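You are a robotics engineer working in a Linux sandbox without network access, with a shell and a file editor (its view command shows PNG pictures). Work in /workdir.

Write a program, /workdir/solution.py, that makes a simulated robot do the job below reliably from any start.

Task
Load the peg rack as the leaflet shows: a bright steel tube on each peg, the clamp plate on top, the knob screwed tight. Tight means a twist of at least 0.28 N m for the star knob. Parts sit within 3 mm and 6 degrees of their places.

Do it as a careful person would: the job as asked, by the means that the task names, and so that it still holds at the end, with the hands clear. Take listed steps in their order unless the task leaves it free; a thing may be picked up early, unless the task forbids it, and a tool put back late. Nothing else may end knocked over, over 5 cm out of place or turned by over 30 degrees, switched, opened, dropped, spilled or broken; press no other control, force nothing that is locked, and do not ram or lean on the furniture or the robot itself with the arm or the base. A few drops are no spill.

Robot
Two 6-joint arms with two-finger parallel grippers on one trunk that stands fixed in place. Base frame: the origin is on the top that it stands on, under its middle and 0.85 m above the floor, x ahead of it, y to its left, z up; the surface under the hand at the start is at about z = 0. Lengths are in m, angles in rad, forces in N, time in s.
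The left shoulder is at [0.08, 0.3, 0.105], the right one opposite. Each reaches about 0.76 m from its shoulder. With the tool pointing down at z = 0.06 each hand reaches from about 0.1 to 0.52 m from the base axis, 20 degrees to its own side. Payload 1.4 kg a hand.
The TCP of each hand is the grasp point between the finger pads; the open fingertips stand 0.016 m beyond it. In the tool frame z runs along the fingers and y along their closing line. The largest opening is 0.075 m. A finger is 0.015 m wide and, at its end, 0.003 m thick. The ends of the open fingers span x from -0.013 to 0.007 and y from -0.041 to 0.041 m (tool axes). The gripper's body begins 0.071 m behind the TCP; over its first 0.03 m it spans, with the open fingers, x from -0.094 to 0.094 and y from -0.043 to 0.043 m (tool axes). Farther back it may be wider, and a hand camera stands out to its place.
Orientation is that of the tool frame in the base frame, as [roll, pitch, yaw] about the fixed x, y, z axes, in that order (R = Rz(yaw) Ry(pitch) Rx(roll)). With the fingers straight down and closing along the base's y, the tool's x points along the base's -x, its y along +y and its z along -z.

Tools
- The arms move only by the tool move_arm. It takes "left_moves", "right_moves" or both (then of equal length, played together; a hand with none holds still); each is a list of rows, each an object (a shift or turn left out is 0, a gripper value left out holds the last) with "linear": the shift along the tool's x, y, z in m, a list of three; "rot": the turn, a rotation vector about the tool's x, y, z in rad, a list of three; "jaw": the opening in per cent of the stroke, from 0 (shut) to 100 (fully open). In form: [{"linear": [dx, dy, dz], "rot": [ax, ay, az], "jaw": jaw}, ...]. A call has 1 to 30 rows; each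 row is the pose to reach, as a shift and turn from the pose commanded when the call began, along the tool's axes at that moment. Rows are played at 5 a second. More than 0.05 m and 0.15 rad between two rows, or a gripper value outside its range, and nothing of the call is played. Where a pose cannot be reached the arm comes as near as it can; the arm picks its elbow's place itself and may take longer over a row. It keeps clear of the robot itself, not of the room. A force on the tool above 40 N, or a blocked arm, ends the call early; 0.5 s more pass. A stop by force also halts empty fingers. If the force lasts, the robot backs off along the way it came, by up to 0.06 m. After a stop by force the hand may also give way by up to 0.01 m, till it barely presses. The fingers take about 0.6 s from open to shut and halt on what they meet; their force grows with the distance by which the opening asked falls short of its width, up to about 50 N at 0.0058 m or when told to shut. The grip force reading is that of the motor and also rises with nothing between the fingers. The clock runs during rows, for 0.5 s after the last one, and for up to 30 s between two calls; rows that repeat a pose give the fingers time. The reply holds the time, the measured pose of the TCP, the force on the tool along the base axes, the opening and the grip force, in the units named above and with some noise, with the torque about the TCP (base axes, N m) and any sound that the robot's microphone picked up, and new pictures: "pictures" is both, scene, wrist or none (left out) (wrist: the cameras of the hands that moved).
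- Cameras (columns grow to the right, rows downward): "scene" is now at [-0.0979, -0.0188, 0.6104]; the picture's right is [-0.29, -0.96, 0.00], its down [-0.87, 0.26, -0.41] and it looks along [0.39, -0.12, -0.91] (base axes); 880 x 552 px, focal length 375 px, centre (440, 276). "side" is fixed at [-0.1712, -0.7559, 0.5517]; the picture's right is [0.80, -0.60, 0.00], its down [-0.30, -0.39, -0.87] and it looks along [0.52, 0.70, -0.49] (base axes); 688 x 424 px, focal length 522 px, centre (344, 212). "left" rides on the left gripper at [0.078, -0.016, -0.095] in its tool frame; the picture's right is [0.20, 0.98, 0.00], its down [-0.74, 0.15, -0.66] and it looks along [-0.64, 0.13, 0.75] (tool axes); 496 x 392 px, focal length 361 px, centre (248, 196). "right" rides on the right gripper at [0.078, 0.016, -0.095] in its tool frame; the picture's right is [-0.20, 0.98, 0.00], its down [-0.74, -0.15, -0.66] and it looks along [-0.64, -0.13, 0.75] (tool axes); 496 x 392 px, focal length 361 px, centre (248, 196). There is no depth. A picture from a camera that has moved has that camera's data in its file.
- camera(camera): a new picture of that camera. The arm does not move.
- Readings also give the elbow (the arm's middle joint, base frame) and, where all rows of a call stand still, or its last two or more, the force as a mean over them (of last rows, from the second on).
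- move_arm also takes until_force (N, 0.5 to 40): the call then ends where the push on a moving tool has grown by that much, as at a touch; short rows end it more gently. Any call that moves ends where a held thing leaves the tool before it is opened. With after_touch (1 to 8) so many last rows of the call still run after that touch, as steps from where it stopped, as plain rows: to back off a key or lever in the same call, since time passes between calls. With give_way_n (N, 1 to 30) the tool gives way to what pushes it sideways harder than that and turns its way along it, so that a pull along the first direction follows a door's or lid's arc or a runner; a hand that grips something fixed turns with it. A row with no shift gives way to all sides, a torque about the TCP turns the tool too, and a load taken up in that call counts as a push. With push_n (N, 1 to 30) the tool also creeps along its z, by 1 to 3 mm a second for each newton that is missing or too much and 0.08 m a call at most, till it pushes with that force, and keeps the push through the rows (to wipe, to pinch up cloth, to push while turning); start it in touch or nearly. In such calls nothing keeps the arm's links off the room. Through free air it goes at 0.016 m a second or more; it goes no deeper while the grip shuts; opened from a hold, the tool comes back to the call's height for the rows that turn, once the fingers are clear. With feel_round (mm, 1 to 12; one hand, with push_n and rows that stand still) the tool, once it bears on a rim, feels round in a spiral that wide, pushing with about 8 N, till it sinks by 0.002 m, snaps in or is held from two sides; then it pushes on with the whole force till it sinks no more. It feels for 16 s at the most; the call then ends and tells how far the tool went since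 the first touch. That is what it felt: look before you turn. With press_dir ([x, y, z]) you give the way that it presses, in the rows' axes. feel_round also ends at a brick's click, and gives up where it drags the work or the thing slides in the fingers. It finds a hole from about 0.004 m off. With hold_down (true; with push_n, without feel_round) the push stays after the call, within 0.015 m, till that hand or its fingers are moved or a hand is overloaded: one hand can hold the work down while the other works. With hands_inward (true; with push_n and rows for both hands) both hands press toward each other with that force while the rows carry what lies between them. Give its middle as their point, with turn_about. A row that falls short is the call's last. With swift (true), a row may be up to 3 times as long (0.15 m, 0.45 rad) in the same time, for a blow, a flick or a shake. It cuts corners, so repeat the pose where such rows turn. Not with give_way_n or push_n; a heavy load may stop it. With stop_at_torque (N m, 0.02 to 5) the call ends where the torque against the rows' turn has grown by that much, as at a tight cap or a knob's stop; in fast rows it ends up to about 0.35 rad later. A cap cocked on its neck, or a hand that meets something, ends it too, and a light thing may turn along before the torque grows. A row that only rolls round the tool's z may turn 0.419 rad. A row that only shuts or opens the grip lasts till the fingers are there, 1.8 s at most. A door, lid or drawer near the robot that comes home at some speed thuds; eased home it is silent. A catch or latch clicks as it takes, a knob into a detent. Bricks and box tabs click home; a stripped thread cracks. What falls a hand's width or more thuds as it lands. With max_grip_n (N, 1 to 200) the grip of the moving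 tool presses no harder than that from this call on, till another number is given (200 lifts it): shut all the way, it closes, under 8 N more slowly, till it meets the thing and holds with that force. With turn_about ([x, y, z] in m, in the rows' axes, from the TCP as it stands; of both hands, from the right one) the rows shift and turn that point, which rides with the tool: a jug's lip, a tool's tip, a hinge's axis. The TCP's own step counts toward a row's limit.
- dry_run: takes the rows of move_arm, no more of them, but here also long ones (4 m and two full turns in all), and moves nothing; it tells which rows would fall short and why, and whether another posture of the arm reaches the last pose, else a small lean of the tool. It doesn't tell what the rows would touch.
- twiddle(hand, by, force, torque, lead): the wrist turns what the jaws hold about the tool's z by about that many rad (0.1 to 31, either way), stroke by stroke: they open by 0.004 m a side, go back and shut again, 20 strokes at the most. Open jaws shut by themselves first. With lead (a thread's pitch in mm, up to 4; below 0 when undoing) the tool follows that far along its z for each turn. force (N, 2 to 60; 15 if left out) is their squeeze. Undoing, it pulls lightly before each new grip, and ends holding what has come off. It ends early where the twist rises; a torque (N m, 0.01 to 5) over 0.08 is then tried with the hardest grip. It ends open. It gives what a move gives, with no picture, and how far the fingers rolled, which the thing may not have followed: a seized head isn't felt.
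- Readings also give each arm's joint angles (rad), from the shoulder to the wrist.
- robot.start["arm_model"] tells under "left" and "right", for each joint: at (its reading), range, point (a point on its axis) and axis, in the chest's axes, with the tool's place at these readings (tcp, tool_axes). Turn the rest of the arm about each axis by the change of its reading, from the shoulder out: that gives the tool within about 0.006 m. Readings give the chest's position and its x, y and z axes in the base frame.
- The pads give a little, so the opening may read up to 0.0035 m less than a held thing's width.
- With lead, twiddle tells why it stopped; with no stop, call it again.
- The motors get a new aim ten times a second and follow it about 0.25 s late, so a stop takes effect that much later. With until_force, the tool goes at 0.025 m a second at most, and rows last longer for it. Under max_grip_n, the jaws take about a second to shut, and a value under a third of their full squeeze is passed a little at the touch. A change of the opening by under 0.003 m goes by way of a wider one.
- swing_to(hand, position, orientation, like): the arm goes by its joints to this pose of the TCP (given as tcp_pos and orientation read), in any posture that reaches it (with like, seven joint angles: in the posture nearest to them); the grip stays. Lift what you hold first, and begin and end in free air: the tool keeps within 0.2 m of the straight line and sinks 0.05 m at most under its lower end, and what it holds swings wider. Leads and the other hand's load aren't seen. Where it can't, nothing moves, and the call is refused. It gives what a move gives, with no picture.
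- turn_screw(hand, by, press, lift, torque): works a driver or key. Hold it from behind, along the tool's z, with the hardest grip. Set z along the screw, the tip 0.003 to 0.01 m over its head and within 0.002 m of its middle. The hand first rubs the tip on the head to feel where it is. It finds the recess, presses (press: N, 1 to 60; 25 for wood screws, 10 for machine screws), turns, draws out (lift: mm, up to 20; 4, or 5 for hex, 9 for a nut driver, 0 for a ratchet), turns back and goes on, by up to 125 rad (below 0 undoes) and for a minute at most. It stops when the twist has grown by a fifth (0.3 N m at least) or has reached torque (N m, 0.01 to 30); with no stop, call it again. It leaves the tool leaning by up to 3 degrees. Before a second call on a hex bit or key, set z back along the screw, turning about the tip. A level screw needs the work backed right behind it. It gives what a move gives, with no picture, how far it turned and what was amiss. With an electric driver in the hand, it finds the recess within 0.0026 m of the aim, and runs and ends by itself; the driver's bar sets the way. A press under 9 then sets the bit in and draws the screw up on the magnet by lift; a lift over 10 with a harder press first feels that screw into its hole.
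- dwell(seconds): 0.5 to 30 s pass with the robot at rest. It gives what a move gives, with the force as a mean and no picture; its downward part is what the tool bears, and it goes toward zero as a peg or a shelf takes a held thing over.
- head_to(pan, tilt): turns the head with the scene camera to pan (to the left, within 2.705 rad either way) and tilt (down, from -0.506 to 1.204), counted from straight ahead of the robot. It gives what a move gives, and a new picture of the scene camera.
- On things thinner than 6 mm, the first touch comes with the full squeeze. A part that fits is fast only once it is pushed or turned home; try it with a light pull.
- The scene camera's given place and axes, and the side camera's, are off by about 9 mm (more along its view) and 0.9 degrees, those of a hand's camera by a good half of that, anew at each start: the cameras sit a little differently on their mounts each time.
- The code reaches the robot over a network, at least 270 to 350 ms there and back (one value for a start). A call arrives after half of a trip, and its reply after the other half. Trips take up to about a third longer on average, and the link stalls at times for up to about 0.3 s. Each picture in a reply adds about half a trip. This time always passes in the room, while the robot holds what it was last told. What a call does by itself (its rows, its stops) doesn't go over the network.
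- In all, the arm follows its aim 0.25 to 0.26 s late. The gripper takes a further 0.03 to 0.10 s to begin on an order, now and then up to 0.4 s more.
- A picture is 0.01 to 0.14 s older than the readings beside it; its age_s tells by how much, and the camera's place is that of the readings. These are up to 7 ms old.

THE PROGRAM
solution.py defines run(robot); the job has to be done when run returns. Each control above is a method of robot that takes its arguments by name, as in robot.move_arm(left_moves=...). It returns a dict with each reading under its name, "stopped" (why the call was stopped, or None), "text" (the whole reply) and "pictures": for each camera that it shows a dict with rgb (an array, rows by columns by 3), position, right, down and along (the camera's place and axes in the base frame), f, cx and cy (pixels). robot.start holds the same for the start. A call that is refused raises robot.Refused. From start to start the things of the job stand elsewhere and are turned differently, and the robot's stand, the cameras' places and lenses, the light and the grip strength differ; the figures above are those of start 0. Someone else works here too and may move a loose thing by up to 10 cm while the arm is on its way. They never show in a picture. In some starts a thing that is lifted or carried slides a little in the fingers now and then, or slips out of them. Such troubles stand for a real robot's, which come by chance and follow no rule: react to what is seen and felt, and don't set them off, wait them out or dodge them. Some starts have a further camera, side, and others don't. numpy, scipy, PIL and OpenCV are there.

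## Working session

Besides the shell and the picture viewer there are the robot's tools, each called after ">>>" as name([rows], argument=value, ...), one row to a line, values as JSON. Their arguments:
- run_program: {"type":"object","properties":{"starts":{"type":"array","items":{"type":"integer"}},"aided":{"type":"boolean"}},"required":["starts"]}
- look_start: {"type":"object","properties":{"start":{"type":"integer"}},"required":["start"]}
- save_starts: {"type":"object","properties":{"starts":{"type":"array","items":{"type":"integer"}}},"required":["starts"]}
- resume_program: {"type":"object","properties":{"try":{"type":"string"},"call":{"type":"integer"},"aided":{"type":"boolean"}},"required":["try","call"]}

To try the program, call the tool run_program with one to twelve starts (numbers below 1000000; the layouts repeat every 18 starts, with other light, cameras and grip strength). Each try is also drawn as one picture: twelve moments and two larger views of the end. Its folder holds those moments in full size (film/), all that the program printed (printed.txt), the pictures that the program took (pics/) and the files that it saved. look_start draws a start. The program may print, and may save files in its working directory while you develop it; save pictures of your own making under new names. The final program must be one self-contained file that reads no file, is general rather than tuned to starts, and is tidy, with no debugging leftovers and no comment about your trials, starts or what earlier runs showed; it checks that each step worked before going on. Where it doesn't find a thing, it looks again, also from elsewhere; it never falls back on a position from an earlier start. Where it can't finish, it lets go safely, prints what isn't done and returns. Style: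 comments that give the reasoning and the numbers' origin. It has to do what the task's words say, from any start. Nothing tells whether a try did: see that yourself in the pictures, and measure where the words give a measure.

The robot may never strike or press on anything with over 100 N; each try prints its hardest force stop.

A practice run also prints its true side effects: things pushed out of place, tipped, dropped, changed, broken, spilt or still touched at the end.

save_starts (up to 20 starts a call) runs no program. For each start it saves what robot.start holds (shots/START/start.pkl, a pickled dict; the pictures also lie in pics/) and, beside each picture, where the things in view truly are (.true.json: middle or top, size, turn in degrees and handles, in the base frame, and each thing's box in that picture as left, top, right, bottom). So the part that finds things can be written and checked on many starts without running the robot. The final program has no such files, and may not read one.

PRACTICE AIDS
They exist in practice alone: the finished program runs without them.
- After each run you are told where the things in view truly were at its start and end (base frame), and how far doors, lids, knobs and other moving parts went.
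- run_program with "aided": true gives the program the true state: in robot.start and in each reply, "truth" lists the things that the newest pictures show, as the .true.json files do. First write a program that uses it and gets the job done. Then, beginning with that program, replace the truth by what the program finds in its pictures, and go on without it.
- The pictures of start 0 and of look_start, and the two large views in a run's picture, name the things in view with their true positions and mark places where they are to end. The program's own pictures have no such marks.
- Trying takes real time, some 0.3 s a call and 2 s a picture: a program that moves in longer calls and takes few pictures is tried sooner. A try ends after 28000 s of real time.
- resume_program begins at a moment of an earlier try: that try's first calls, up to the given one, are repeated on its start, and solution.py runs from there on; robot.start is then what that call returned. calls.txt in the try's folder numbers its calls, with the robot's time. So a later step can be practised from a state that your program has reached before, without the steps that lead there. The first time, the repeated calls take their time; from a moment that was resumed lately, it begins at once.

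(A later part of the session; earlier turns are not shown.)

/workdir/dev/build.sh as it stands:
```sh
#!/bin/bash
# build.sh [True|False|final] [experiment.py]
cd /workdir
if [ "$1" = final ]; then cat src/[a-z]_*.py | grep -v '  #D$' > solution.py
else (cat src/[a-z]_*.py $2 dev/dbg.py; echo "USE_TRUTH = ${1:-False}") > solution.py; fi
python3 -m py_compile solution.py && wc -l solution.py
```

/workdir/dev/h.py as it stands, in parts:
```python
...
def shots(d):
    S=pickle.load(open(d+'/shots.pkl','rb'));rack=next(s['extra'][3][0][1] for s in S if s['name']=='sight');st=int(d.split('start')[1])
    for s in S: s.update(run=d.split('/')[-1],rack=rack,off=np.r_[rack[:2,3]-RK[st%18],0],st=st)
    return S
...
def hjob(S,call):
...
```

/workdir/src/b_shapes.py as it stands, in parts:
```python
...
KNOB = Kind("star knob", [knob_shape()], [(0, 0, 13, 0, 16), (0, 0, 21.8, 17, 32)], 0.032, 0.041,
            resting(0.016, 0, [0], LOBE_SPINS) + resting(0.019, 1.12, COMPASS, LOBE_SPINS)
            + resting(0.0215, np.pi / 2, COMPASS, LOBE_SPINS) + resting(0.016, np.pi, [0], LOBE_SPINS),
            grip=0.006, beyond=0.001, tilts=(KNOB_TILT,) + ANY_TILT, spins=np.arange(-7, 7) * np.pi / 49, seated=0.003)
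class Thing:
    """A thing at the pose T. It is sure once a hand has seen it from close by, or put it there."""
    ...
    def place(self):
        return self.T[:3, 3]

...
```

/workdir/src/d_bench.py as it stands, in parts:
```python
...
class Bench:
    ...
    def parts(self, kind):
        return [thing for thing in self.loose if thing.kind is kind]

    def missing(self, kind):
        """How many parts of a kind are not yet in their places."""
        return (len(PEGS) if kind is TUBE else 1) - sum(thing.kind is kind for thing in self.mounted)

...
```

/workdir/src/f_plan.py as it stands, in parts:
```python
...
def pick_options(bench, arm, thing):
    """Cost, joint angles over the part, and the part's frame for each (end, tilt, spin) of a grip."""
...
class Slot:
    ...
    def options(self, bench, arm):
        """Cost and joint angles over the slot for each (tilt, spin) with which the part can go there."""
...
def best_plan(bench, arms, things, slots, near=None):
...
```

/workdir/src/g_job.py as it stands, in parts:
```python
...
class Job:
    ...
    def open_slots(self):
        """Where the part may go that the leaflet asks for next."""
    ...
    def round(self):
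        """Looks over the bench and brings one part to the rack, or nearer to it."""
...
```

```bash
cd /workdir; cat src/a_geom.py src/b_shapes.py
```

```text
"""Load the peg rack: a bright tube on each peg, the clamp plate on top, the star knob tight.

The head camera finds the things. The hand cameras then measure each part just before it is
gripped, and measure part and rack in one picture just before they are joined. Every view of the
rack also calibrates the arm, whose readings are some millimetres and degrees off. Each round
begins with a new look at the bench, so a part that was moved, missed or dropped is simply taken
again from where it then lies.

Lengths are in metres and angles in radians. A pose is a 4 x 4 matrix in the base frame.
"""
from itertools import product

import cv2
import numpy as np
from numpy.linalg import inv, norm
from scipy.ndimage import distance_transform_edt, gaussian_filter1d, map_coordinates
from scipy.spatial.transform import Rotation

MM = 0.001
X, Y, Z = range(3)


class Setback(Exception):
    """A step did not work; the round is given up and the bench is looked at anew."""


# ---------------------------------------------------------------------------------- geometry

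def shift(x=0.0, y=0.0, z=0.0):
    """A translation, or a stack of them."""
    T = np.tile(np.eye(4), np.broadcast(x, y, z).shape + (1, 1))
    T[..., X, 3], T[..., Y, 3], T[..., Z, 3] = x, y, z
    return T


def turn(axis, angle):
    """A rotation about a coordinate axis, or a stack of them."""
    T = np.tile(np.eye(4), np.shape(angle) + (1, 1))
    i, j = (axis + 1) % 3, (axis + 2) % 3
    T[..., i, i] = T[..., j, j] = np.cos(angle)
    T[..., j, i], T[..., i, j] = np.sin(angle), -np.sin(angle)
    return T


def pose(position, rotation):
    T = shift(*position)
    T[:3, :3] = rotation
    return T


def nudge(x):
    """The pose given by a shift and a rotation vector."""
    return pose(x[:3], Rotation.from_rotvec(x[3:6]).as_matrix())


def change(A, B):
    """Shift and rotation vector that lead from pose A to pose B, in the axes of A."""
    D = inv(A) @ B
    return np.r_[D[:3, 3], Rotation.from_matrix(D[:3, :3]).as_rotvec()]


def apply(T, points):
    return points @ np.swapaxes(T[..., :3, :3], -1, -2) + T[..., None, :3, 3]


def around(count):
    """Unit vectors evenly spread round a circle."""
    angles = np.arange(count) * 2 * np.pi / count
    return np.c_[np.cos(angles), np.sin(angles)]


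DOWN = turn(Y, np.pi)
PLUMB = np.array([0, 0, -1.0])


# ------------------------------------------------------------------------ shapes of the things

# What sets the inner side of an edge off from the outer one, as weights of red, green and blue.
ANY, BRIGHT, DARK, BLUE, RED, GREEN, ON_GREEN = range(7)
CUES = np.array([(0, 0, 0), (.5, .5, .5), (-.5, -.5, -.5), (-1, 0, 1), (1, -.5, -.5),
                 (-1, 2, -1), (1, -2, 1)], np.float32)
NEAR, FAR = 1, -1   # an edge that counts only where it faces the camera, or faces away from it


class Shape:
    """The edges that a thing shows in a picture. It is built in mm, with its axis along z."""

    def __init__(self, middle=0.0, outline_only=False):
        self.middle, self.outline_only = middle, outline_only
        self.solids = np.zeros((0, 5))   # cylinders that hide edges: x, y, radius, from z, to z
        self.walls = np.zeros((0, 6))    # points on cylinder flanks: x, y, z, radius, side, cue
        self.marks = np.zeros((0, 11))   # fixed edge points: place, tangent, outward, facing, cue

    def solid(self, radius, low, high, at=(0, 0)):
        row = np.array([*at, radius, low - self.middle, high - self.middle]) * MM
        self.solids = np.vstack([self.solids, row])

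    def wall(self, radius, low, high, cue, count, at=(0, 0)):
        for z in np.linspace(low, high, 2 * count + 1)[1::2] - self.middle:
            rows = [[*np.array([*at, z, radius]) * MM, side, cue] for side in (-1, 1)]
            self.walls = np.vstack([self.walls, rows])

    def mark(self, place, z, outward, cue, facing=0):
        row = [*np.array([*place, z - self.middle]) * MM, -outward[1], outward[0], 0,
               *outward, 0, facing, cue]
        self.marks = np.vstack([self.marks, row])

    def ring(self, radius, z, cue, count, at=(0, 0), facing=0):
        for outward in around(count):
            self.mark(at + radius * outward, z, outward, cue, facing)

    def edges(self, eye):
        """Edge points, tangents, outward directions and cues as seen from the point eye."""
        marks, walls = self.marks, self.walls
        away = eye[:2] - walls[:, :2]
        ratio = walls[:, 3] / (norm(away, axis=1) + 1e-9)
        angle = np.arctan2(away[:, 1], away[:, 0]) + walls[:, 4] * np.arccos(np.minimum(ratio, 1))
        flank = np.c_[np.cos(angle), np.sin(angle), 0 * angle]
        points = np.r_[marks[:, :3], walls[:, :3] + walls[:, 3:4] * flank]
        tangents = np.r_[marks[:, 3:6], np.tile([0, 0, 1.0], (len(walls), 1))]
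        outward = np.r_[marks[:, 6:9], flank]
        facing = np.sum((eye - marks[:, :3]) * marks[:, 6:9], 1)
        shown = np.r_[marks[:, 9] * facing >= 0, ratio < 0.77]
        return points, tangents, outward, np.r_[marks[:, 10], walls[:, 5]].astype(int), shown

    def hides(self, eye, points, slack=0.3 * MM):
        """Whether the line of sight from eye to each point runs through one of the solids."""
        solids, ray = self.solids, (points - eye)[:, None]
        start = eye[:2] - solids[:, :2]
        a = ray[..., X] ** 2 + ray[..., Y] ** 2 + 1e-12
        b = ray[..., X] * start[:, X] + ray[..., Y] * start[:, Y]
        square = b * b - a * ((start ** 2).sum(1) - (solids[:, 2] - slack) ** 2)
        root, rise = np.sqrt(np.maximum(square, 0)), ray[..., Z] + 1e-12
        low, high = (solids[:, 3] + slack - eye[Z]) / rise, (solids[:, 4] - slack - eye[Z]) / rise
        enter = np.maximum(np.maximum((-b - root) / a, np.minimum(low, high)), 0)
        leave = np.minimum(np.minimum((-b + root) / a, np.maximum(low, high)), 1)
        return ((square > 0) & (enter < leave)).any(1)


# The sizes below are those of the kit, measured by fitting these shapes to close pictures.
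BOARD_HALF, BOARD_TOP = np.array([0.31, 0.08]), 0.012
PEGS = 50 * around(6)                                   # mm; the plate's pads lie on the same circle
DISC_TOP, PEG_TOP, STUD_TOP = 0.010, 0.034, 0.114       # above the rack's foot


def board_shape():
    shape = Shape()
    for k, outward in enumerate(around(4)):
        along = np.array([-outward[1], outward[0]])
        for t in np.linspace(-0.9, 0.9, 50 if k % 2 else 16):
            place = (outward + t * along) * BOARD_HALF / MM
            shape.mark(place, 0, outward, GREEN, FAR)
            shape.mark(place, -5, outward, GREEN, NEAR)   # the side face fades to black
    return shape


def rack_shape():
    shape = Shape()
    shape.solid(71.5, 0, 9.5)
    shape.ring(72, 8.6, ON_GREEN, 90, facing=FAR)
    shape.ring(71.8, 1.3, ON_GREEN, 90, facing=NEAR)
    for peg in PEGS:
        shape.solid(11.25, 10, 31.2, peg)
        shape.solid(8.2, 30, 34, peg)
        shape.ring(11.25, 11, BLUE, 20, peg, NEAR)
        shape.wall(11.25, 12, 31, BLUE, 4, peg)
        shape.ring(11.25, 31.2, BLUE, 20, peg, FAR)
        shape.ring(8.2, 34, ANY, 16, peg, NEAR)
    shape.solid(7, 9, 70)
    shape.wall(7, 12, 70, ANY, 12)
    shape.ring(7, 70, ANY, 12, facing=NEAR)
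    shape.solid(5, 70, 112)
    shape.wall(5, 78, 111, ANY, 12)
    shape.ring(4, 114, ANY, 14, facing=NEAR)
    shape.ring(5, 113, ANY, 14, facing=FAR)
    return shape


def tube_shape():
    # The flanks of a standing tube mirror the ground and hardly show; its bore does, mostly as dark.
    shape = Shape(middle=30)
    shape.solid(15.9, 0.3, 59.7)
    shape.wall(15.9, 0, 60, ANY, 16)
    shape.ring(15.9, 0.3, ANY, 32)
    shape.ring(15.9, 59.7, ANY, 32)
    shape.ring(11.9, 59.6, DARK, 36)
    shape.ring(11.9, 59.6, ANY, 16)
    return shape


def lying_tube_shape():
    # From afar it is brighter than its shadow; from close by its edges are thin lines. -x is up.
    shape = Shape(middle=30)
    shape.solid(15.9, 0.3, 59.7)
    shape.wall(15.9, 0, 60, ANY, 12)
    shape.wall(15.9, 0, 60, BRIGHT, 12)
    for z in (0.3, 59.7):
        for outward in around(32)[7:26]:
            shape.mark(15.9 * outward, z, outward, ANY)
        for outward in around(16)[5:12]:
            shape.mark(15.9 * outward, z, outward, BRIGHT)
            shape.marks[-1, 6:9] = 0, 0, np.sign(z - 30)
        shape.ring(11.9, z, ANY, 16)
    return shape


def plate_shape():
    shape = Shape(middle=19)
    shape.solid(16, 10, 38)
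    shape.wall(16, 17, 38, ANY, 4)
    shape.ring(16, 38, ANY, 36)
    shape.ring(5.4, 38, DARK, 20)
    for pad, along in zip(PEGS, around(6)):
        shape.solid(15.5, 10, 16, pad)
        shape.ring(15.5, 16, ANY, 28, pad)
        for reach in (21, 31):
            shape.solid(7, 10, 15.7, reach * along)
        for reach in np.linspace(18, 33, 5):
            for side in (-1, 1):
                outward = side * np.array([-along[1], along[0]])
                shape.mark(reach * along + 7.1 * outward, 15.7, outward, BRIGHT)
    return shape


def knob_shape():
    # Red on red shows no edge, so only the outline counts, and the dark mouth of the thread.
    shape = Shape(middle=16, outline_only=True)
    shape.solid(12.8, 0, 17)
    shape.wall(12.8, 1, 15, RED, 6)
    shape.ring(12.8, 0, RED, 30)
    shape.ring(4.8, 0, DARK, 12)
    shape.solid(17.3, 17.1, 29)
    shape.solid(14.8, 29, 31.6)
    for k, along in enumerate(around(7)):
        shape.solid(5.6, 17.1, 29, 16.2 * along)
        shape.wall(5.6, 17.6, 28.5, RED, 5, 16.2 * along)
        for angle in k * 2 * np.pi / 7 + np.linspace(-0.6, 0.6, 5):
            outward = np.array([np.cos(angle), np.sin(angle)])
            for z, size in (17.1, 1), (29, 1), (31.6, 0.85):   # its top is chamfered
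                shape.mark(size * (16.2 * along + 5.6 * outward), z, outward, RED)
    return shape


def resting(height, lean=0.0, headings=(0,), spins=(0,)):
    """Poses in which a part can rest: its middle so high over the ground, its axis so leaning."""
    return [shift(z=height) @ turn(Z, heading) @ turn(Y, lean) @ turn(Z, spin)
            for heading in headings for spin in spins]


class Kind:
    """One kind of thing: how it looks, the room that it takes, how it rests and is gripped.

    shapes: its edges when it stands and, if they differ, when it lies. bulk: cylinders round it,
    in mm from its foot. grip: the point of its axis, over its middle, that goes between the
    fingers, beyond the TCP by beyond; it is lower by slant in a grip from the side. tilts: the
    angles, in degrees, that the fingers may make with its axis. pivot: by how much it may have
    tipped in the fingers. seated: how near its place it has to come when lowered.
    """

    def __init__(self, name, shapes, bulk, height=0.0, width=0.0, rests=(),
                 grip=0.0, beyond=0.0, slant=0.0, tilts=(), spins=(0,), seated=0.005):
        self.name, self.shapes, self.height, self.width, self.rests = name, shapes, height, width, rests
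        self.grip, self.beyond, self.slant, self.tilts = grip, beyond, slant, np.radians(tilts)
        self.spins, self.seated = spins, seated
        self.bulk = np.array(bulk) * MM - [0, 0, 0, height / 2, height / 2]


COMPASS = np.arange(24) * np.pi / 12
# A part is stood up by a grip at about 50 degrees, and shifted as it lies by one at about 90.
ANY_TILT = (0,) + tuple(way * tilt for tilt in (9, 18, 30, 40, 50, 59, 70, 90, 110, 130) for way in (-1, 1))
# Over the stud the wrist is near its stop, and has most room to turn with the fingers tilted so.
KNOB_TILT = -5
BOARD = board_shape()
RACK = Kind("peg rack", [rack_shape()],
            [(0, 0, 72, 0, 10), (0, 0, 6, 0, 114)] + [(*peg, 11.3, 0, 34) for peg in PEGS])
TUBE = Kind("tube", [tube_shape(), lying_tube_shape()], [(0, 0, 15.5, 0, 60)], 0.060, 0.031,
            resting(0.030) + resting(0.0155, np.pi / 2, COMPASS[:12]),
            grip=0.018, beyond=0.005, slant=0.018, tilts=ANY_TILT, seated=0.013)
PLATE = Kind("clamp plate", [plate_shape()], [(0, 0, 16, 0, 38), (0, 0, 65.5, 0, 16)], 0.038, 0.032,
             resting(0.019, spins=np.arange(8) * np.pi / 24),
             grip=0.011, beyond=0.005, tilts=(-24, -12, 0, 12, 24))
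# The knob stands on its stem, leans on stem and head, lies on its lobes, or is upside down.
LOBE_SPINS = np.arange(4) * np.pi / 14
KNOB = Kind("star knob", [knob_shape()], [(0, 0, 13, 0, 16), (0, 0, 21.8, 17, 32)], 0.032, 0.041,
            resting(0.016, 0, [0], LOBE_SPINS) + resting(0.019, 1.12, COMPASS, LOBE_SPINS)
            + resting(0.0215, np.pi / 2, COMPASS, LOBE_SPINS) + resting(0.016, np.pi, [0], LOBE_SPINS),
            grip=0.006, beyond=0.001, tilts=(KNOB_TILT,) + ANY_TILT, spins=np.arange(-7, 7) * np.pi / 49, seated=0.003)


class Thing:
    """A thing at the pose T. It is sure once a hand has seen it from close by, or put it there."""

    def __init__(self, kind, T, sure=False):
        self.kind, self.T, self.sure = kind, T, sure

    @property
    def place(self):
        return self.T[:3, 3]

    @property
    def standing(self):
        return self.T[Z, Z] > 0.9

    @property
    def shape(self):
        return self.kind.shapes[0 if self.standing else -1]

    def moved(self, x):
        """Its pose after a shift x[:3], a lean x[3:5] about its middle and a spin x[5] about its axis."""
        return shift(*self.place) @ nudge(np.r_[x[:5], 0]) @ shift(*-self.place) @ self.T @ turn(Z, x[5])
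```

```bash
cd /workdir; cat src/e_arm.py
```

```text
# ----------------------------------------------------------------------------------- the arms

# Link lengths and joint ranges are those of robot.start["arm_model"], in the plane of the arm:
# turn, shoulder, elbow, wrist pitch, wrist yaw, roll.
UPPER_ARM, FOREARM, WRIST, TCP = 0.264, (-0.06, 0.245), 0.074, (0.044, 0.0, 0.166)
SHOULDER = (0.02, 0.0, 0.105)
LOWEST = np.array([-2.58, -1.535, 0.035, -1.535, -1.535, -2.059])
HIGHEST = np.array([2.58, 2.059, 3.054, 1.535, 1.535, 2.059])
PARK = np.array([0, -0.6, 1.5, 0.1, 0, 0])   # upright, out of the head camera's way
# Rows go astray where the wrist comes over the first joint's axis, so it is kept this far before it.
WRIST_OUT = 0.07
# By how much friction makes each joint trail its command, measured by driving it to and fro.
DRAG = np.array([7, 15, 13, 14, 10, 9]) * 1e-3
# The errors of an arm's calibration (see Arm) to begin with, the readings' 2 to 6 degrees being
# mostly the wrist's, and what they change by from pose to pose, by sag and play.
UNCALIBRATED = spread([0.012, 0.012, 0.005], [0.015, 0.015, 0.02], [0.015, 0.01, 0.012, 0.02, 0.04, 0.05], [0.0] * 6)
DRIFT = spread([0.0005] * 3, [0.0] * 3, [0.001, 0.001, 0.002, 0.003, 0.002, 0.003], [0.0] * 6)
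STROKE = 0.075
# Corners of a finger's outline: x, distance outward from its gripping face, z (tool axes).
FINGER_BACK = np.array([(5.8, 2.6, 15.6), (5.7, 7.6, -11.8), (5.8, 20.9, -43.9)]) * MM
FINGER_FACE = np.array([(4.8, 0, 15.6), (-7.1, -0.3, 13.5), (-41.9, 1.6, -25.1)]) * MM


def links(q):
    """Frames of forearm, wrist and tool over the arm's foot, for joint angles or a stack of them."""
    q = np.moveaxis(q, -1, 0)
    forearm = turn(Z, q[0]) @ shift(*SHOULDER) @ turn(Y, q[1]) @ shift(z=UPPER_ARM) @ turn(Y, q[2])
    wrist = forearm @ shift(FOREARM[0], 0, FOREARM[1]) @ turn(Y, q[3]) @ shift(z=WRIST)
    return forearm, wrist, wrist @ turn(X, q[4]) @ turn(Z, q[5]) @ shift(*TCP)


def angles_for(T):
    """The joint angles that put the tool at T over the arm's foot; NaN where it is out of reach."""
    centre = T[..., :3, 3] - T[..., :3, :3] @ TCP
    swivel = np.arctan2(centre[..., Y], centre[..., X])
    M = turn(Z, -swivel) @ T
    pitch = np.arctan2(M[..., X, Z], M[..., Z, Z]) % (2 * np.pi)
    out = np.hypot(centre[..., X], centre[..., Y]) - SHOULDER[X] - WRIST * np.sin(pitch)
    up = centre[..., Z] - SHOULDER[Z] - WRIST * np.cos(pitch)
    length = np.hypot(*FOREARM)
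    cosine = (out ** 2 + up ** 2 - UPPER_ARM ** 2 - length ** 2) / (2 * UPPER_ARM * length)
    able = (abs(cosine) < 0.99) & (np.hypot(centre[..., X], centre[..., Y]) > WRIST_OUT)
    bend = np.arccos(np.where(able, cosine, np.nan))
    shoulder = np.arctan2(out, up) - np.arctan2(length * np.sin(bend), UPPER_ARM + length * cosine)
    elbow = bend - np.arctan2(*FOREARM)
    return np.stack([swivel, shoulder, elbow, pitch - shoulder - elbow,
                     -np.arcsin(np.clip(M[..., Y, Z], -1, 1)), np.arctan2(M[..., Y, X], M[..., Y, Y])], -1)


def finger_shape(gap):
    shape = Shape()
    for side in (-1, 1):
        back, face = ((corners + [0, gap / 2, 0]) * [1, side, 1] for corners in (FINGER_BACK, FINGER_FACE))
        for a, b, outward, count in ((*back[:2], side, 14), (*back[1:], side, 24),
                                     (*face[:2], -side, 6), (*face[1:], -side, 24)):
            for point in np.linspace(a, b, 2 * count + 1)[1::2]:
                shape.marks = np.vstack([shape.marks, [*point, *(b - a), 0, outward, 0, 0, DARK]])
    return shape


def hand_balls(gap):
    """Balls (x, y, z, radius) that fill the hand, from pictures of it; the fingers are wedges."""
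    finger = [(x, radius, z, radius) for z, radius, xs in (
        (14.5, 1.5, (-6, 0, 5)), (5, 2.5, (-13, -4, 4)), (-3, 3, (-19, -8, 3)), (-12, 4, (-26, -12, 2)),
        (-25, 6.5, (-36, -18, 0)), (-40, 10, (-52, -28, -4)), (-60, 14, (-78, -54, -30, -6))) for x in xs]
    finger = np.array(finger) * MM + [0, gap / 2, 0, 0]
    rail = [(x, y, -90, 22) for x in (-76, -44, -12) for y in (-28, 0, 28)]
    motor = [(-44, 0, z, 36) for z in (-120, -150, -185)]
    camera = [(88, -18, -106, 24), (88, 18, -106, 24), (45, 0, -125, 20), (10, 0, -135, 20)]
    return np.r_[finger, finger * [1, -1, 1, 1], np.array(rail + motor + camera) * MM]


FOOT_PLATE = np.array([(-36, -100, 0), (-36, 100, 0), (36, 100, 0), (36, -100, 0)]) * MM
NO_BALLS = np.zeros((0, 4))
WRIST_BALLS = np.array([(-62, 0, 0, 45), (0, 0, -74, 48)]) * MM
FOREARM_BALLS = np.array([(-60, 0, 175, 42), (-60, 0, 105, 42), (-25, 0, 20, 60)]) * MM


class Arm:
    """One arm with its hand camera. Joint angles q are always those that the motors read."""

    def __init__(self, robot, hand):
        self.robot, self.hand, self.side = robot, hand, 1 if hand == "left" else -1
        self.note(robot.start)
        self.aim, self.command = self.q, self.q
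        self.way, self.offset = np.zeros(6), np.zeros(6)
        self.foot = shift(0.06, 0.3 * self.side)
        tool = pose(self.reply[hand + "_tcp_pos"],
                    Rotation.from_euler("xyz", self.reply[hand + "_orientation"]).as_matrix())
        self.given_mount = inv(tool) @ View(self.reply["pictures"][hand]).pose
        # The errors of the foot's pose, of the joints' zeros and of the camera's mount. The
        # foot's also take up what the head camera got wrong, as that sets the frame in which the
        # things are known.
        self.error = np.zeros(18)
        self.doubt = UNCALIBRATED + spread([0.0] * 12, [0.005, 0.005, 0.007], [0.007] * 3)
        self.mount_known, self.viewpoints, self.failures = False, [], []
        self.load = self.grasp = None   # the part in the hand, in the tool's frame: now and as gripped
        self.source = None              # the tool's pose where it was taken
        self.refuge = None              # during close work, the pose in free air to draw back to

    def note(self, reply):
        joints, flip = reply[self.hand + "_joint angles"], -self.side   # the left arm is mirrored
        self.q = np.array([flip * joints[0], joints[1], joints[3], joints[4],
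                           flip * (joints[5] - np.pi / 2), flip * joints[6]])
        self.gap, self.reply = reply[self.hand + "_finger_gap"], reply

    @property
    def parked(self):
        return abs(self.q - PARK).max() < 0.1

    def grips(self, kind):
        """Whether the shut fingers hold something of this kind's width; the pads give by up to 3.5 mm."""
        return -0.005 < self.gap - kind.width < 0.003

    def tool(self, q=None, error=None):
        """The true pose of the tool, as well as it is known."""
        error = self.error if error is None else error
        return self.foot @ nudge(error) @ links((self.q if q is None else q) + error[6:12])[2]

    def mount(self, error=None):
        """The camera's pose in the tool's frame."""
        return self.given_mount @ nudge((self.error if error is None else error)[12:])

    def camera(self, error=None):
        return self.tool(error=error) @ self.mount(error)

    def solve(self, T, margin=0.02):
        """The joint angles for true tool poses; NaN where a joint would come too near its stop."""
        q = angles_for(inv(self.foot @ nudge(self.error)) @ T) - self.error[6:12]
        return np.where(((q > LOWEST + margin) & (q < HIGHEST - margin)).all(-1, keepdims=True), q, np.nan)

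    def above(self, q, rise):
        """Joint angles that put the tool so much higher than q does. Where the wrist cannot keep
        it as upright there, it leans out from the arm's foot."""
        T = self.tool(q)
        pivot = shift(*T[:3, 3]) @ turn(Z, q[0])
        poses = shift(z=rise) @ pivot @ turn(Y, -0.04 * np.arange(12)) @ inv(pivot) @ T
        return next((raised for raised in self.solve(poses) if np.isfinite(raised[0])), q)

    def balls(self, q, gap, load=NO_BALLS, error=None):
        """Middles and radii of the balls that fill arm, hand and load at these joint angles."""
        error = self.error if error is None else error
        groups, foot = (FOREARM_BALLS, WRIST_BALLS, np.r_[hand_balls(gap), load]), self.foot @ nudge(error)
        middles = [apply(foot @ frame, group[:, :3]) for frame, group in zip(links(q + error[6:12]), groups)]
        return np.concatenate(middles, -2), np.concatenate(groups)[:, 3]

    def upper_arm(self, q):
        """Points along the arm's foot and its upper arm."""
        elbow = links(q)[0][..., None, :3, 3]
        upper = np.linspace(1, 0, 7)[:, None] * SHOULDER[Z] * -PLUMB + np.linspace(0, 1, 7)[:, None] * elbow
        return apply(self.foot, np.concatenate([0.4 * upper[..., :1, :], upper], -2))

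    def mask(self, view):
        """Hides the arm in a picture of another camera."""
        view.conceal(*self.balls(self.q, self.gap))
        view.conceal(self.upper_arm(self.q), np.array([0.05, 0.055] + [0.042] * 5 + [0.06]))
        view.hide(view.cover([view.project(apply(self.foot, FOOT_PLATE))], 2))

    # Seeing

    def view(self):
        """The picture of the last reply, posed by the calibration and with the fingers masked."""
        view = View(self.reply["pictures"][self.hand])
        if self.gap > 0.07 and not self.mount_known:
            self.find_mount(view)
        hulls = []
        for side in (-1, 1):
            (tip, knee, root), face = FINGER_BACK, FINGER_FACE
            middle = [knee, knee * [1, 0, 1], (-0.029, 0, knee[Z])]
            for corners in ([tip, *face[:2]], [root, (0.006, 0.03, -0.075), (0.006, 0, -0.075), (-0.066, 0, -0.055)]):
                corners = (np.array(corners + middle) + [0, self.gap / 2, 0]) * [1, side, 1]
                hulls.append(view.pixels(apply(inv(self.mount()), corners)))
        view.hide(view.cover(hulls, 3))
        view.pose = self.camera()
        return view

    def find_mount(self, view):
        """Measures how the camera sits on the hand, from where it sees the open fingers. Dark things
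        behind them mislead, so nearly all of their outline has to be borne out."""
        shapes, fits = [finger_shape(self.gap)], []

        def poses(x):
            return [inv(self.mount() @ nudge(x))]

        for ahead in np.arange(-18, 19, 4) * MM:
            start = np.array([0, 0, ahead, 0, 0, 0])
            slid, _ = view.slide(view.edges(shapes, poses(start)), 70, 2)
            start[:2] = -slid / view.focal * (0.105 - ahead)   # the fingers are about 0.105 m away
            fits.append(view.fit(shapes, poses, self.prior(self.mount), start, (8, 6, 4, 3, 2, 1.5, 1, 1)))
        x, covariance, borne, seen = max(fits, key=lambda fit: fit[2][0])
        log('mount',self.hand,(x*1000).round(1),borne,seen)  #D
        if borne[0] > 0.8 * seen[0]:
            self.learn(self.mount, x, covariance)
            self.mount_known = True

    def measure_load(self, view):
        """Measures how the load sits in the fingers. Returns whether it is seen.

        Mostly it sits as it was gripped, or has slid a little along its axis. Steel on steel shows
        faint edges, so anything else is believed only if it fits clearly better.
        """
        part, shapes, back = self.grasp, self.load.kind.shapes[:1], inv(self.mount())
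        if part.kind is not PLATE:   # the camera looks in between the fingers, so they hide nothing of it
            view.free |= view.silhouette(Thing(part.kind, self.tool() @ self.load.T), 6)

        def poses(x):
            return [back @ part.moved(x)]

        def fit(prior, guesses):
            start = max(guesses, key=lambda x: view.slide(view.edges(shapes, poses(x)), 2, 2)[1] - 3 * norm(x[:3]))
            x, _, borne, seen = view.fit(shapes, poses, prior, start)
            log('load',(x*1000).round(1),borne,seen)  #D
            return x, borne[0] / max(seen[0], 20)

        slides, axis = np.arange(-12, 13, 3) * MM, part.T[:3, Z]
        usual = spread(0.002, 0.0007, 0.001, 0.01, 0.015, 0.2)
        usual[:3, :3] += np.outer(axis, axis) * 0.004 ** 2
        x, share = fit(usual, [np.r_[slide * axis, 0, 0, spin] for slide, spin in product(slides, part.kind.spins)])
        if share < 0.6:
            guesses = [np.array([u, 0, w, 0, pivot, x[5]]) for u, w, pivot in product(slides, slides, np.arange(-4, 5) * 0.12)]
            other = fit(usual + spread(0.008, 0, 0.008, 0, 0.2, 0), guesses)
            x, share = other if other[1] > share + 0.15 else (x, share)
        if share > 0.35:
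            self.load.T = part.moved(x)
        return share > 0.35

    def slope(self, frame):
        """How the pose frame(error) follows from the errors."""
        return np.array([change(frame(), frame(self.error + step)) for step in 1e-5 * np.eye(18)]).T / 1e-5

    def prior(self, frame):
        """The covariance of that pose."""
        J = self.slope(frame)
        return J @ (self.doubt + DRIFT) @ J.T

    def learn(self, frame, seen, covariance):
        """A Kalman step: a fit with prior(frame) has put the pose at this nudge from frame()."""
        prior = self.prior(frame)
        gain = (self.doubt + DRIFT) @ self.slope(frame).T @ inv(prior)
        self.error = self.error + gain @ seen
        self.doubt = self.doubt + DRIFT - gain @ (prior - covariance) @ gain.T

    # Moving

    def move(self, path=(), gap=None, rest=1, look=False):
        """Plays joint angles, one row each, and then rests so many rows.

        Each joint is commanded past its goal by its drag, in the way that it is going.
        """
        commands = [self.command]
        for q in path:
            self.way = np.where(abs(q - self.aim) > 3e-4, np.sign(q - self.aim), self.way)
            self.aim, command = q, np.clip(q + self.offset + DRAG * self.way, LOWEST, HIGHEST)
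            steps = int(stride(np.array([commands[-1], command]), 0.046, 0.138)[0]) + 1
            commands += list(np.linspace(commands[-1], command, steps + 1)[1:])
        commands = commands[1:] + commands[-1:] * rest
        for first in range(0, len(commands), 30):
            chunk, start = commands[first:first + 30], links(self.command)[2]
            rows = [{"linear": step[:3].tolist(), "rot": step[3:].tolist()}
                    for step in (change(start, T) for T in links(np.array(chunk))[2])]
            if gap is not None:
                for row in rows:
                    row["jaw"] = float(np.clip(100 * gap / STROKE, 0, 100))
            pictures = "wrist" if look and first + 30 >= len(commands) else "none"
            self.note(self.robot.move_arm(**{self.hand + "_moves": rows}, pictures=pictures))
            self.command = chunk[-1]
            astray = "out of reach" in self.reply["text"] or abs(self.q - self.command)[:5].max() > 0.15
            if self.reply["stopped"] or astray:
                reason = self.reply["stopped"] or "it does not follow its rows"
                if "robot's body" in self.reply["text"]:   # that would happen again for certain
                    self.failures += [self.q] * 2
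                self.take_over()
                raise Setback(f"the {self.hand} arm was stopped: {reason}")

    def take_over(self):
        """Rows count from the commanded pose, which isn't told after a stop or the robot's own
        routines. So the arm is sent to where it stands, which makes that pose known again."""
        self.aim = self.command = np.clip(self.q, LOWEST, HIGHEST)
        self.way, self.offset = np.zeros(6), np.zeros(6)
        T = self.foot @ links(self.command)[2]
        self.note(self.robot.swing_to(hand=self.hand, position=T[:3, 3].tolist(),
                                      orientation=Rotation.from_matrix(T[:3, :3]).as_euler("xyz").tolist()))

    def unwind(self):
        """Takes the strain off the last joint. With over 0.05 rad of it, the robot counts even a
        row that only opens the fingers as out of reach."""
        if abs(self.command - self.q)[5] > 0.03:
            self.move([np.r_[self.aim[:5], self.q[5] - self.offset[5]]])

    def line(self, goal, step=0.008, start=None):
        """Joint angles along the straight line to the pose goal, from where the tool was last sent."""
        start = self.tool(self.aim) if start is None else start
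        way = change(start, goal)
        count = int(max(norm(way[:3]) / step, norm(way[3:]) / (5 * step))) + 1
        path = self.solve(np.array([start @ nudge(way * k / count) for k in range(1, count + 1)]), -0.02)
        if np.isnan(path).any():
            raise Setback(f"the {self.hand} arm cannot follow a straight line")
        return path

    def settle(self, goal, onward, within, tries=4, **options):
        """Comes to rest at a pose close by, ready to go on in the direction onward.

        Friction is repeatable only while no joint turns back. So the joints take a run-up in the
        way that they will go next, and each try is shifted by part of the miss before it.
        """
        behind = shift(*-0.005 * np.asarray(onward)) @ goal
        start, end = self.line(behind)[-1], self.line(goal)[-1]
        way = np.where(abs(end - start) > 3e-4, np.sign(end - start), np.where(end < self.aim, -1, 1))
        for _ in range(tries):
            run_up = np.linspace(start - 0.008 * way, end, 4)
            self.move(np.r_[self.line(behind)[:-1], run_up[:1], run_up], **options)
            self.offset = np.clip(self.offset + 0.6 * (end - self.q), -0.04, 0.04)
            miss = self.tool()[:3, 3] - goal[:3, 3]
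            if norm(miss) > 0.012:
                raise Setback(f"the {self.hand} hand is held up")
            if norm(np.cross(miss, onward)) < within and abs(miss @ onward) < 0.002:
                break


def stride(path, length, angle):
    """The steps of a joint path, in units of so much way or turn of the tool, whichever is more."""
    T = links(path)[2]
    steps = inv(T[:-1]) @ T[1:]
    turned = np.arccos(np.clip((np.trace(steps, axis1=1, axis2=2) - 2) / 2, -1, 1))
    return np.maximum(norm(steps[:, :3, 3], axis=1) / length, turned / angle)
```

```bash
cd /workdir; cat src/c_view.py; cat dev/dbg.py; cat dev/C
```

```text
# ---------------------------------------------------------------------------------- pictures

TABLE_LEVEL = 160.0   # pictures are scaled so that the bare table is a neutral grey of this level
MARGIN = 160          # pixels of blank round the edge fields, over twice the widest search


class Edges:
    """The points of some shapes' edges that a picture should show."""

    def __init__(self, rows):
        self.points, self.pixels, self.normals, self.cues, self.body = map(np.concatenate, zip(*rows))


class View:
    """A picture, with the pose of its camera."""

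    def __init__(self, picture):
        image = picture["rgb"].astype(np.float32)
        sample = image[::4, ::4].reshape(-1, 3)
        low, high = sample.min(1), sample.max(1)
        greenish = sample[:, 1] > 1.03 * np.maximum(sample[:, 0], sample[:, 2])
        table = sample[(high < 245) & (low > 70) & (low > 0.62 * high) & ~greenish]
        self.image = image * np.float32(TABLE_LEVEL / np.median(table, 0) if len(table) > 50 else 1)
        self.focal = picture["f"]
        self.centre = np.array([picture["cx"], picture["cy"]]) - 0.5   # array indices are pixel middles
        U, _, V = np.linalg.svd(np.array([picture["right"], picture["down"], picture["along"]]).T)
        self.pose = pose(picture["position"], U @ V)
        self.free = np.ones(image.shape[:2], bool)
        self.fields, self.greys = {}, {}

    def pixels(self, points):
        """Where points, given in the camera's frame, lie in the picture."""
        return points[..., :2] / np.maximum(points[..., 2:], 1e-3) * self.focal + self.centre

    def project(self, points):
        return self.pixels(apply(inv(self.pose), points))

    def rays(self, pixels):
        return (pixels - self.centre) / self.focal @ self.pose[:3, :2].T + self.pose[:3, Z]

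    def nearest(self, pixel, place):
        """The point on a pixel's ray that is nearest to a place whose height is well known."""
        weights, ray, eye = np.array([1, 1, 25]), self.rays(pixel), self.pose[:3, 3]
        return eye + ray * (weights * ray @ (place - eye)) / (weights * ray @ ray)

    def ground(self, pixels, z):
        """Where the rays through pixels meet the level z."""
        rays = self.rays(pixels)
        return self.pose[:3, 3] + rays * (z - self.pose[Z, 3]) / np.minimum(rays[..., 2:], -1e-3)

    def lookup(self, array, pixels):
        rows, columns = self.free.shape
        return array[np.clip(pixels[..., 1] + 0.5, 0, rows - 1).astype(int),
                     np.clip(pixels[..., 0] + 0.5, 0, columns - 1).astype(int)]

    def blur(self):
        """The blur that suits the picture's scale: a tube is then about 20 blurred pixels wide."""
        distance = norm(self.ground(self.centre, 0) - self.pose[:3, 3])
        return int(np.clip(round(self.focal * TUBE.width / distance / 20), 1, 3))

    def sample(self, pixels, blur):
        """The darkest colour channel at a grid of pixels, smoothed."""
        if blur not in self.greys:
            self.greys[blur] = cv2.blur(self.image.min(2), (2 * blur - 1,) * 2)
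        return cv2.remap(self.greys[blur], pixels.astype(np.float32), None, cv2.INTER_LINEAR)

    def shows(self, pixels):
        inside = (pixels > 2) & (pixels < np.array(self.free.shape[::-1]) - 3)
        return inside[..., 0] & inside[..., 1] & self.lookup(self.free, pixels)

    def cover(self, hulls, grow):
        """A mask of the convex hulls of sets of pixels, grown by so many pixels."""
        mask = np.zeros(self.free.shape, np.uint8)
        for hull in hulls:
            cv2.fillConvexPoly(mask, cv2.convexHull(np.clip(hull, -5000, 5000).round().astype(np.int32)), 1)
        return cv2.dilate(mask, np.ones((2 * grow + 1,) * 2, np.uint8)) > 0

    def silhouette(self, thing, grow):
        circle = around(12)
        hulls = [np.concatenate([np.c_[(x, y) + radius * circle, [z] * 12] for z in (low, high)])
                 for x, y, radius, low, high in thing.kind.bulk]
        return self.cover([self.project(apply(thing.T, hull)) for hull in hulls], grow)

    def conceal(self, middles, radii):
        """Hides what lies behind some balls."""
        seen = apply(inv(self.pose), middles)
        ahead = seen[:, Z] > radii
        rims = np.array(np.meshgrid(*[[-1, 0, 1]] * 3)).reshape(3, -1).T
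        rims = rims / np.maximum(norm(rims, axis=1, keepdims=True), 1)
        self.hide(self.cover(self.pixels(seen[ahead, None] + radii[ahead, None, None] * rims), 1))

    def edges(self, shapes, poses, clip=True, cue=None):
        """The edges in sight of shapes at these poses in the camera's frame."""
        rows, back = [], [inv(T) for T in poses]
        for k, (shape, T) in enumerate(zip(shapes, poses)):
            eye = back[k][:3, 3]
            points, tangents, outward, cues, shown = shape.edges(eye)
            across = np.cross(points - eye, tangents)
            across *= np.sign(np.sum(across * outward, 1, keepdims=True))
            across /= norm(across, axis=1, keepdims=True) + 1e-12
            if shape.outline_only:
                shown &= (cues == DARK) | ~shape.hides(eye, 2 * (points + 0.4 * MM * across) - eye)
            seen = apply(T, points)
            pixels = self.pixels(seen)
            if clip:
                shown &= self.shows(pixels)
            if cue is not None:
                shown &= cues == cue
            for other, B in zip(shapes, back):
                shown[shown] = ~other.hides(B[:3, 3], apply(B, seen[shown]))
            normals = (across @ T[:3, :3].T)[:, :2]
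            normals /= norm(normals, axis=1, keepdims=True) + 1e-12
            rows.append([a[shown] for a in (points, pixels, normals, cues, np.full(len(cues), k))])
        return Edges(rows)

    def hide(self, mask):
        self.free = self.free & ~mask
        for field in self.fields.values():
            field[MARGIN:-MARGIN, MARGIN:-MARGIN][mask] = 0

    def field(self, cue, blur):
        """Each pixel's edge direction as a complex number, short where the edge is faint."""
        if (cue, blur) not in self.fields:
            smooth = cv2.GaussianBlur(self.image, (0, 0), 0.8 * blur)
            slope = np.gradient(smooth, axis=1) + 1j * np.gradient(smooth, axis=0)
            faint = 3.0 / blur   # grey levels a pixel, well over the cameras' grain
            if cue == ANY:       # squaring drops the sign
                value = (slope ** 2).mean(2) / ((abs(slope) ** 2).mean(2) + faint ** 2)
            else:
                slope = slope @ CUES[cue]
                value = -slope / np.hypot(abs(slope), 2 * faint)
            self.fields[cue, blur] = np.pad(value * self.free, MARGIN).astype(np.complex64)
        return self.fields[cue, blur]

    def slide(self, edges, reach, blur):
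        """The shift within reach pixels at which the picture bears the edges out best, and how
        well it does: 1 at best, about 0 by chance."""
        steps = np.arange(-int(reach / blur), int(reach / blur) + 1) * blur
        shifts = np.stack(np.meshgrid(steps, steps), -1).reshape(-1, 2)
        size = np.array(self.free.shape[::-1])
        stride = np.array([1, size[0] + 2 * MARGIN])
        index = (np.clip(edges.pixels, -MARGIN / 2, size + MARGIN / 2) + MARGIN + 0.5).astype(int) @ stride
        scores = np.zeros(len(shifts))
        for cue in np.unique(edges.cues):
            mine = edges.cues == cue
            wanted = (edges.normals[mine] @ [1, -1j]) ** (2 if cue == ANY else 1)
            seen = self.field(cue, blur).take((shifts @ stride)[:, None] + index[mine])
            scores += (seen @ wanted.astype(np.complex64)).real
        return shifts[scores.argmax()], scores.max() / max(len(index), 1)

    def score(self, thing, blur, cue=None):
        """How well the picture bears out a thing's edges, or those with one cue. Up to a third
        of them may be out of sight."""
        seen, whole = (self.edges([thing.shape], [inv(self.pose) @ thing.T], clip, cue) for clip in (True, False))
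        return self.slide(seen, 0, blur)[1] * min(1.5 * len(seen.cues) / max(len(whole.cues), 1), 1)

    def match(self, edges, reach):
        """How far along its normal each edge point's best edge lies, and a weight for that."""
        half = int(2.5 * reach + 3)
        steps, normals = np.arange(-half, half + 0.1, 0.5), edges.normals
        profile = 0
        for side in (-1, 0, 1):
            start = edges.pixels + side * normals[:, ::-1] * [1, -1]
            grid = (start[:, None] + normals[:, None] * steps[:, None]).astype(np.float32)
            profile = profile + cv2.remap(self.image, grid, None, cv2.INTER_LINEAR,
                                          borderMode=cv2.BORDER_REPLICATE) / 3
        slope = -2 * gaussian_filter1d(profile, 1.2, axis=1, order=1, mode="nearest")
        strength = np.where((edges.cues == ANY)[:, None], norm(slope, axis=2),
                            np.einsum("nsc,nc->ns", slope, CUES[edges.cues]))
        a, b, c = strength[:, :-2], strength[:, 1:-1], strength[:, 2:]
        weight = ((b > a) & (b >= c) & (b > 2.5)) * b / (abs(b) + 12)
        best = np.argmax(weight * np.exp(-0.5 * (steps[1:-1] / reach) ** 2), 1)
        a, b, c, weight = (array[np.arange(len(best)), best] for array in (a, b, c, weight))
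        peak = np.clip((a - c) / np.minimum(a - 2 * b + c, -1e-6), -1, 1)
        return steps[best + 1] + 0.25 * peak, weight

    def fit(self, shapes, poses, prior, start=None, reaches=(4, 3, 2, 1.5, 1, 1)):
        """Robust least squares for the x with which shapes at poses(x) lie on the picture's edges.

        prior is the covariance of x about zero. Returns x, its covariance, and for each shape
        how many edge points were borne out to a pixel and how many are in sight.
        """
        stiff = inv(prior)
        x = np.zeros(len(prior)) if start is None else np.array(start, float)
        for reach in reaches:
            edges = self.edges(shapes, poses(x))
            if len(edges.cues) < 8:
                return x, prior, np.zeros(len(shapes)), np.zeros(len(shapes))

            def along(x):
                T = np.array(poses(x))[edges.body]
                return np.sum(self.pixels(apply(T, edges.points[:, None])[:, 0]) * edges.normals, 1)

            offset, weight = self.match(edges, reach)
            J = (np.array([along(x + step) for step in 1e-5 * np.eye(len(x))]) - along(x)).T / 1e-5
            step = np.zeros(len(x))
            for scale in reach * np.array([1, 0.7, 0.5, 0.5]):
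                JW = J.T * weight / (1 + ((offset - J @ step) / scale) ** 2) ** 2
                step = np.linalg.solve(JW @ J + stiff, JW @ offset - stiff @ x)
            x = x + step
        good = (weight > 0.2) & (abs(offset - J @ step) < 1)
        borne, seen = (np.bincount(edges.body, weights, len(shapes)) for weights in (good, None))
        return x, inv(JW @ J + stiff), borne, seen


def spread(*sigmas):
    """The covariance of independent errors of these sizes."""
    return np.diag(np.hstack(sigmas) ** 2.0)




import pickle, time, traceback
np.set_printoptions(precision=3, suppress=True, linewidth=200, legacy='1.25')
AIDED = False
_S = dict(n=0, t=0, truth=None, calls=0, shots=[])
def log(*a):
    with open('log.txt', 'a') as f: print(f"{_S['calls']:3d} {_S['t']:5.0f}", *a, file=f)
def shot(name, view, shapes, poses, extra=None):
    k = 2; im = cv2.resize(np.clip(view.image[..., ::-1], 0, 255).astype(np.uint8), None, fx=k, fy=k, interpolation=cv2.INTER_CUBIC)
    if shapes:
        free = view.free; view.free = np.ones_like(free) if name != 'sight' else free
        e = view.edges(shapes, poses); view.free = free
        if len(e.cues):
            off, w = view.match(e, 1)
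            for p, g in zip(e.pixels, (w > .2) & (abs(off) < 1)): cv2.circle(im, tuple(((p + .5) * k - .5).round().astype(int).tolist()), 1, (0, 255, 255) if g else (0, 0, 255), -1)
    cv2.imwrite(f"d{_S['calls']:03d}_{name}.jpg", im, [1, 88])
    def plain(o):
        if isinstance(o, Thing): return (o.kind.name, o.T)
        if isinstance(o, (list, tuple)): return [plain(i) for i in o]
        return o
    _S['shots'].append(dict(name=name, call=_S['calls'], pic=_S['pic'], pose=view.pose, poses=poses, extra=plain(extra), truth=_S['truth']))
def st(arm, tag):
    r = arm.reply; T = arm.tool()
    log(tag, 'tcp', (T[:3, 3] * 1000).round(1), 'q5', round(arm.q[5], 3), 'c-q', ((arm.command - arm.q) * 1000).round(), 'F', r[arm.hand + '_ft_force'], 'M', r[arm.hand + '_ft_torque'], 'gap', arm.gap,
        [(t['centre'][2], t['yaw']) for t in r.get('truth') or [] if t['name'] in ('star knob', 'clamp plate')] if r.get('pictures') else '', r['stopped'])
if 'TIGHT' not in globals(): TIGHT = lambda *a: 0
class _Proxy:
    def __init__(s, robot): s.r = robot; s.start = robot.start; s.Refused = robot.Refused; s.trail = []
    def __getattr__(s, name):
        def call(**kw):
            r = getattr(s.r, name)(**kw); _S['calls'] += 1; _S['t'] = r.get('time_s', _S['t'])
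            if r.get('pictures'): _S['truth'] = r.get('truth'); _S['pic'] = list(r['pictures'].values())[0]
            if name == 'head_to': _S['shots'].append(dict(name='head', call=_S['calls'], pic=_S['pic'], truth=_S['truth']))
            s.trail.append((name, kw, {k: v for k, v in r.items() if k != 'pictures'}))
            heard = [l for l in r['text'].split('\n') if any(w in l.lower() for w in ('sound', 'heard', 'thud', 'short', 'microphone'))]
            if r.get('stopped') or heard: log('REPLY', name, r.get('stopped'), heard)
            return r
        return call
_run = run
def run(robot):
    global AIDED
    AIDED = bool(robot.start.get('truth')) and USE_TRUTH
    p = _Proxy(robot); t = time.process_time()
    try: _run(p)
    except Exception: log(traceback.format_exc()); print(traceback.format_exc()[-400:])
    finally:
        log('cpu', round(time.process_time() - t))
        pickle.dump(_S['shots'], open('shots.pkl', 'wb')); pickle.dump(p.trail, open('trail.pkl', 'wb'))
#!/bin/bash
# context before each setback: C rundir [lines] [cols]
cd /workdir; grep -v -E "route| at |mount|^[0-9 ]+ (rack|seated|survey|load)" runs/$1/log.txt | sed 's/  */ /g; s/ 0\. 0\. 0\. 0\. 0\. 0\. \]/]/; s/array//g; s/\[ /[/g' | cut -c1-${3:-190} | awk -v k=${2:-3} '/PLAN/{p=$0;n=0;next} /SETBACK/{if(p)print p; p=""; for(i=(n>k?n-k:0);i<n;i++)print "  " b[i]; print "  " $0; n=0; next}{b[n++]=$0}'
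```

```bash
cd /workdir; export OMP_NUM_THREADS=1 OPENBLAS_NUM_THREADS=1; dev/build.sh False; cat > dev/t51.py <<'E'
from h import *
d=glob.glob('/workdir/runs/026_*start%s'%sys.argv[1])[0]
S=shots(d);c=next(s['call'] for s in S if s['name']=='survey');j,v,s=hjob(S,c);b=j.bench
print([(t.kind.name[:2],t.place.round(3),t.T[:3,2].round(1)) for t in b.loose])
print([(t['name'],(t['centre']+s['off']).round(3)) for t in s['truth']])
import types
while b.missing(KNOB):
    slots=j.open_slots();kind=slots[0].kind;things=b.parts(kind)
    for a in j.arms:
        print(kind.name,a.hand,'pick',[round(pick_options(b,a,t)[0].min(),2) for t in things],'place',[round(sl.options(b,a)[0].min(),2) for sl in slots])
    p=best_plan(b,j.arms,things,slots)
    if p is None: print('none');break
    print('  ',p.thing.place.round(3),p.info)
    b.loose.remove(p.thing);b.mounted.append(Thing(kind,p.slot.T))
E
cd dev; python3 t51.py 53; python3 t51.py 43
```

```text
2026 solution.py
[('st', array([ 0.311, -0.327,  0.016]), array([0., 0., 1.])), ('cl', array([ 0.269, -0.194,  0.03 ]), array([-0.,  0.,  1.])), ('tu', array([0.167, 0.19 , 0.03 ]), array([-0.,  0.,  1.])), ('tu', array([0.157, 0.039, 0.03 ]), array([-0.,  0.,  1.])), ('tu', array([0.396, 0.214, 0.031]), array([-0.,  0.,  1.])), ('tu', array([0.38 , 0.145, 0.03 ]), array([-0.,  0.,  1.])), ('tu', array([0.14 , 0.111, 0.016]), array([ 1., -0.,  0.])), ('tu', array([0.251, 0.328, 0.015]), array([0., 1., 0.]))]
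[('bright tube', array([0.169, 0.19 , 0.03 ])), ('bright tube', array([0.381, 0.144, 0.03 ])), ('bright tube', array([0.398, 0.213, 0.03 ])), ('bright tube', array([0.158, 0.039, 0.03 ])), ('bright tube', array([0.253, 0.327, 0.016])), ('bright tube', array([0.141, 0.112, 0.016])), ('clamp plate', array([ 0.267, -0.193,  0.031])), ('star knob', array([ 0.299, -0.32 ,  0.028]))]
tube left pick [0.25, 0.25, 0.25, 0.25, 0.62, 1.07] place [0.0, 0.0, 0.0, 0.24, 0.28, 0.0]
tube right pick [0.26, 0.25, 1.01, 0.34, 0.62, inf] place [0.01, 0.0, 0.0, 0.0, 0.36, 0.17]
   [0.157 0.039 0.03 ] (0.26, 0.25, 0.0, 0)
tube left pick [0.25, 0.25, 0.25, 0.62, 1.07] place [0.0, 0.02, 0.24, 0.28, 0.0]
tube right pick [0.26, 1.01, 0.34, 0.62, inf] place [0.18, 0.14, 0.0, 0.36, 0.17]
   [0.38  0.145 0.03 ] (0.27, 0.25, 0.0, 0)
tube left pick [0.25, 0.25, 0.62, 1.07] place [0.02, 0.24, 0.28, 0.1]
tube right pick [0.26, 1.01, 0.62, inf] place [0.14, 0.0, 0.36, 0.17]
   [0.396 0.214 0.031] (0.31, 0.25, 0.02, 0)
tube left pick [0.25, 0.62, 1.07] place [0.24, 0.28, 0.1]
tube right pick [0.26, 0.62, inf] place [0.24, 0.36, 0.17]
   [0.167 0.19  0.03 ] (0.43, 0.25, 0.1, 0)
tube left pick [0.62, 1.07] place [0.24, 0.28]
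tube right pick [0.62, inf] place [0.24, 0.89]
none
[('st', array([ 0.187, -0.335,  0.016]), array([-0.,  0.,  1.])), ('cl', array([ 0.232, -0.154,  0.032]), array([-0.,  0.,  1.])), ('tu', array([0.11, 0.09, 0.03]), array([-0.,  0.,  1.])), ('tu', array([ 0.115, -0.107,  0.03 ]), array([-0., -0.,  1.])), ('tu', array([0.315, 0.374, 0.03 ]), array([-0.,  0.,  1.])), ('tu', array([0.278, 0.31 , 0.042]), array([-0.,  0.,  1.])), ('tu', array([0.123, 0.153, 0.015]), array([1. , 0.2, 0. ])), ('tu', array([0.365, 0.154, 0.015]), array([ 1. ,  0.1, -0. ]))]
[('bright tube', array([0.363, 0.158, 0.016])), ('bright tube', array([0.274, 0.31 , 0.042])), ('bright tube', array([0.31 , 0.374, 0.03 ])), ('bright tube', array([ 0.117, -0.108,  0.03 ])), ('bright tube', array([0.121, 0.152, 0.016])), ('bright tube', array([0.11 , 0.089, 0.03 ])), ('clamp plate', array([ 0.234, -0.153,  0.031])), ('star knob', array([ 0.191, -0.333,  0.016]))]
tube left pick [0.25, 0.25, 0.49, 0.25, 2.44, 0.7] place [0.0, 0.0, 0.0, 0.0, 0.1, 0.0]
tube right pick [0.25, 0.25, inf, 1.41, 2.69, 3.07] place [0.1, 0.0, 0.0, 0.0, 0.14, 0.24]
   [0.11 0.09 0.03] (0.27, 0.25, 0.0, 0)
tube left pick [0.25, 0.49, 0.25, 2.44, 0.7] place [0.0, 0.0, 0.0, 0.1, 0.0]
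tube right pick [0.25, inf, 1.41, 2.69, 3.07] place [0.24, 0.1, 0.0, 0.14, 0.24]
   [ 0.115 -0.107  0.03 ] (0.29, 0.26, 0.0, 0)
tube left pick [0.49, 0.25, 2.44, 0.7] place [0.0, 0.0, 0.38, 0.0]
tube right pick [inf, 1.41, 2.69, 3.07] place [0.24, 0.1, 0.14, 0.24]
   [0.278 0.31  0.042] (0.3, 0.25, 0.0, 0)
tube left pick [0.3, 2.44, 0.7] place [0.0, 0.38, 0.1]
tube right pick [inf, 2.69, 3.07] place [0.1, 0.14, 0.24]
   [0.315 0.374 0.03 ] (3.2, 2.14, 0.98, 18)
tube left pick [2.44, 0.7] place [0.38, 0.1]
tube right pick [2.69, 3.07] place [0.14, 0.24]
none
```

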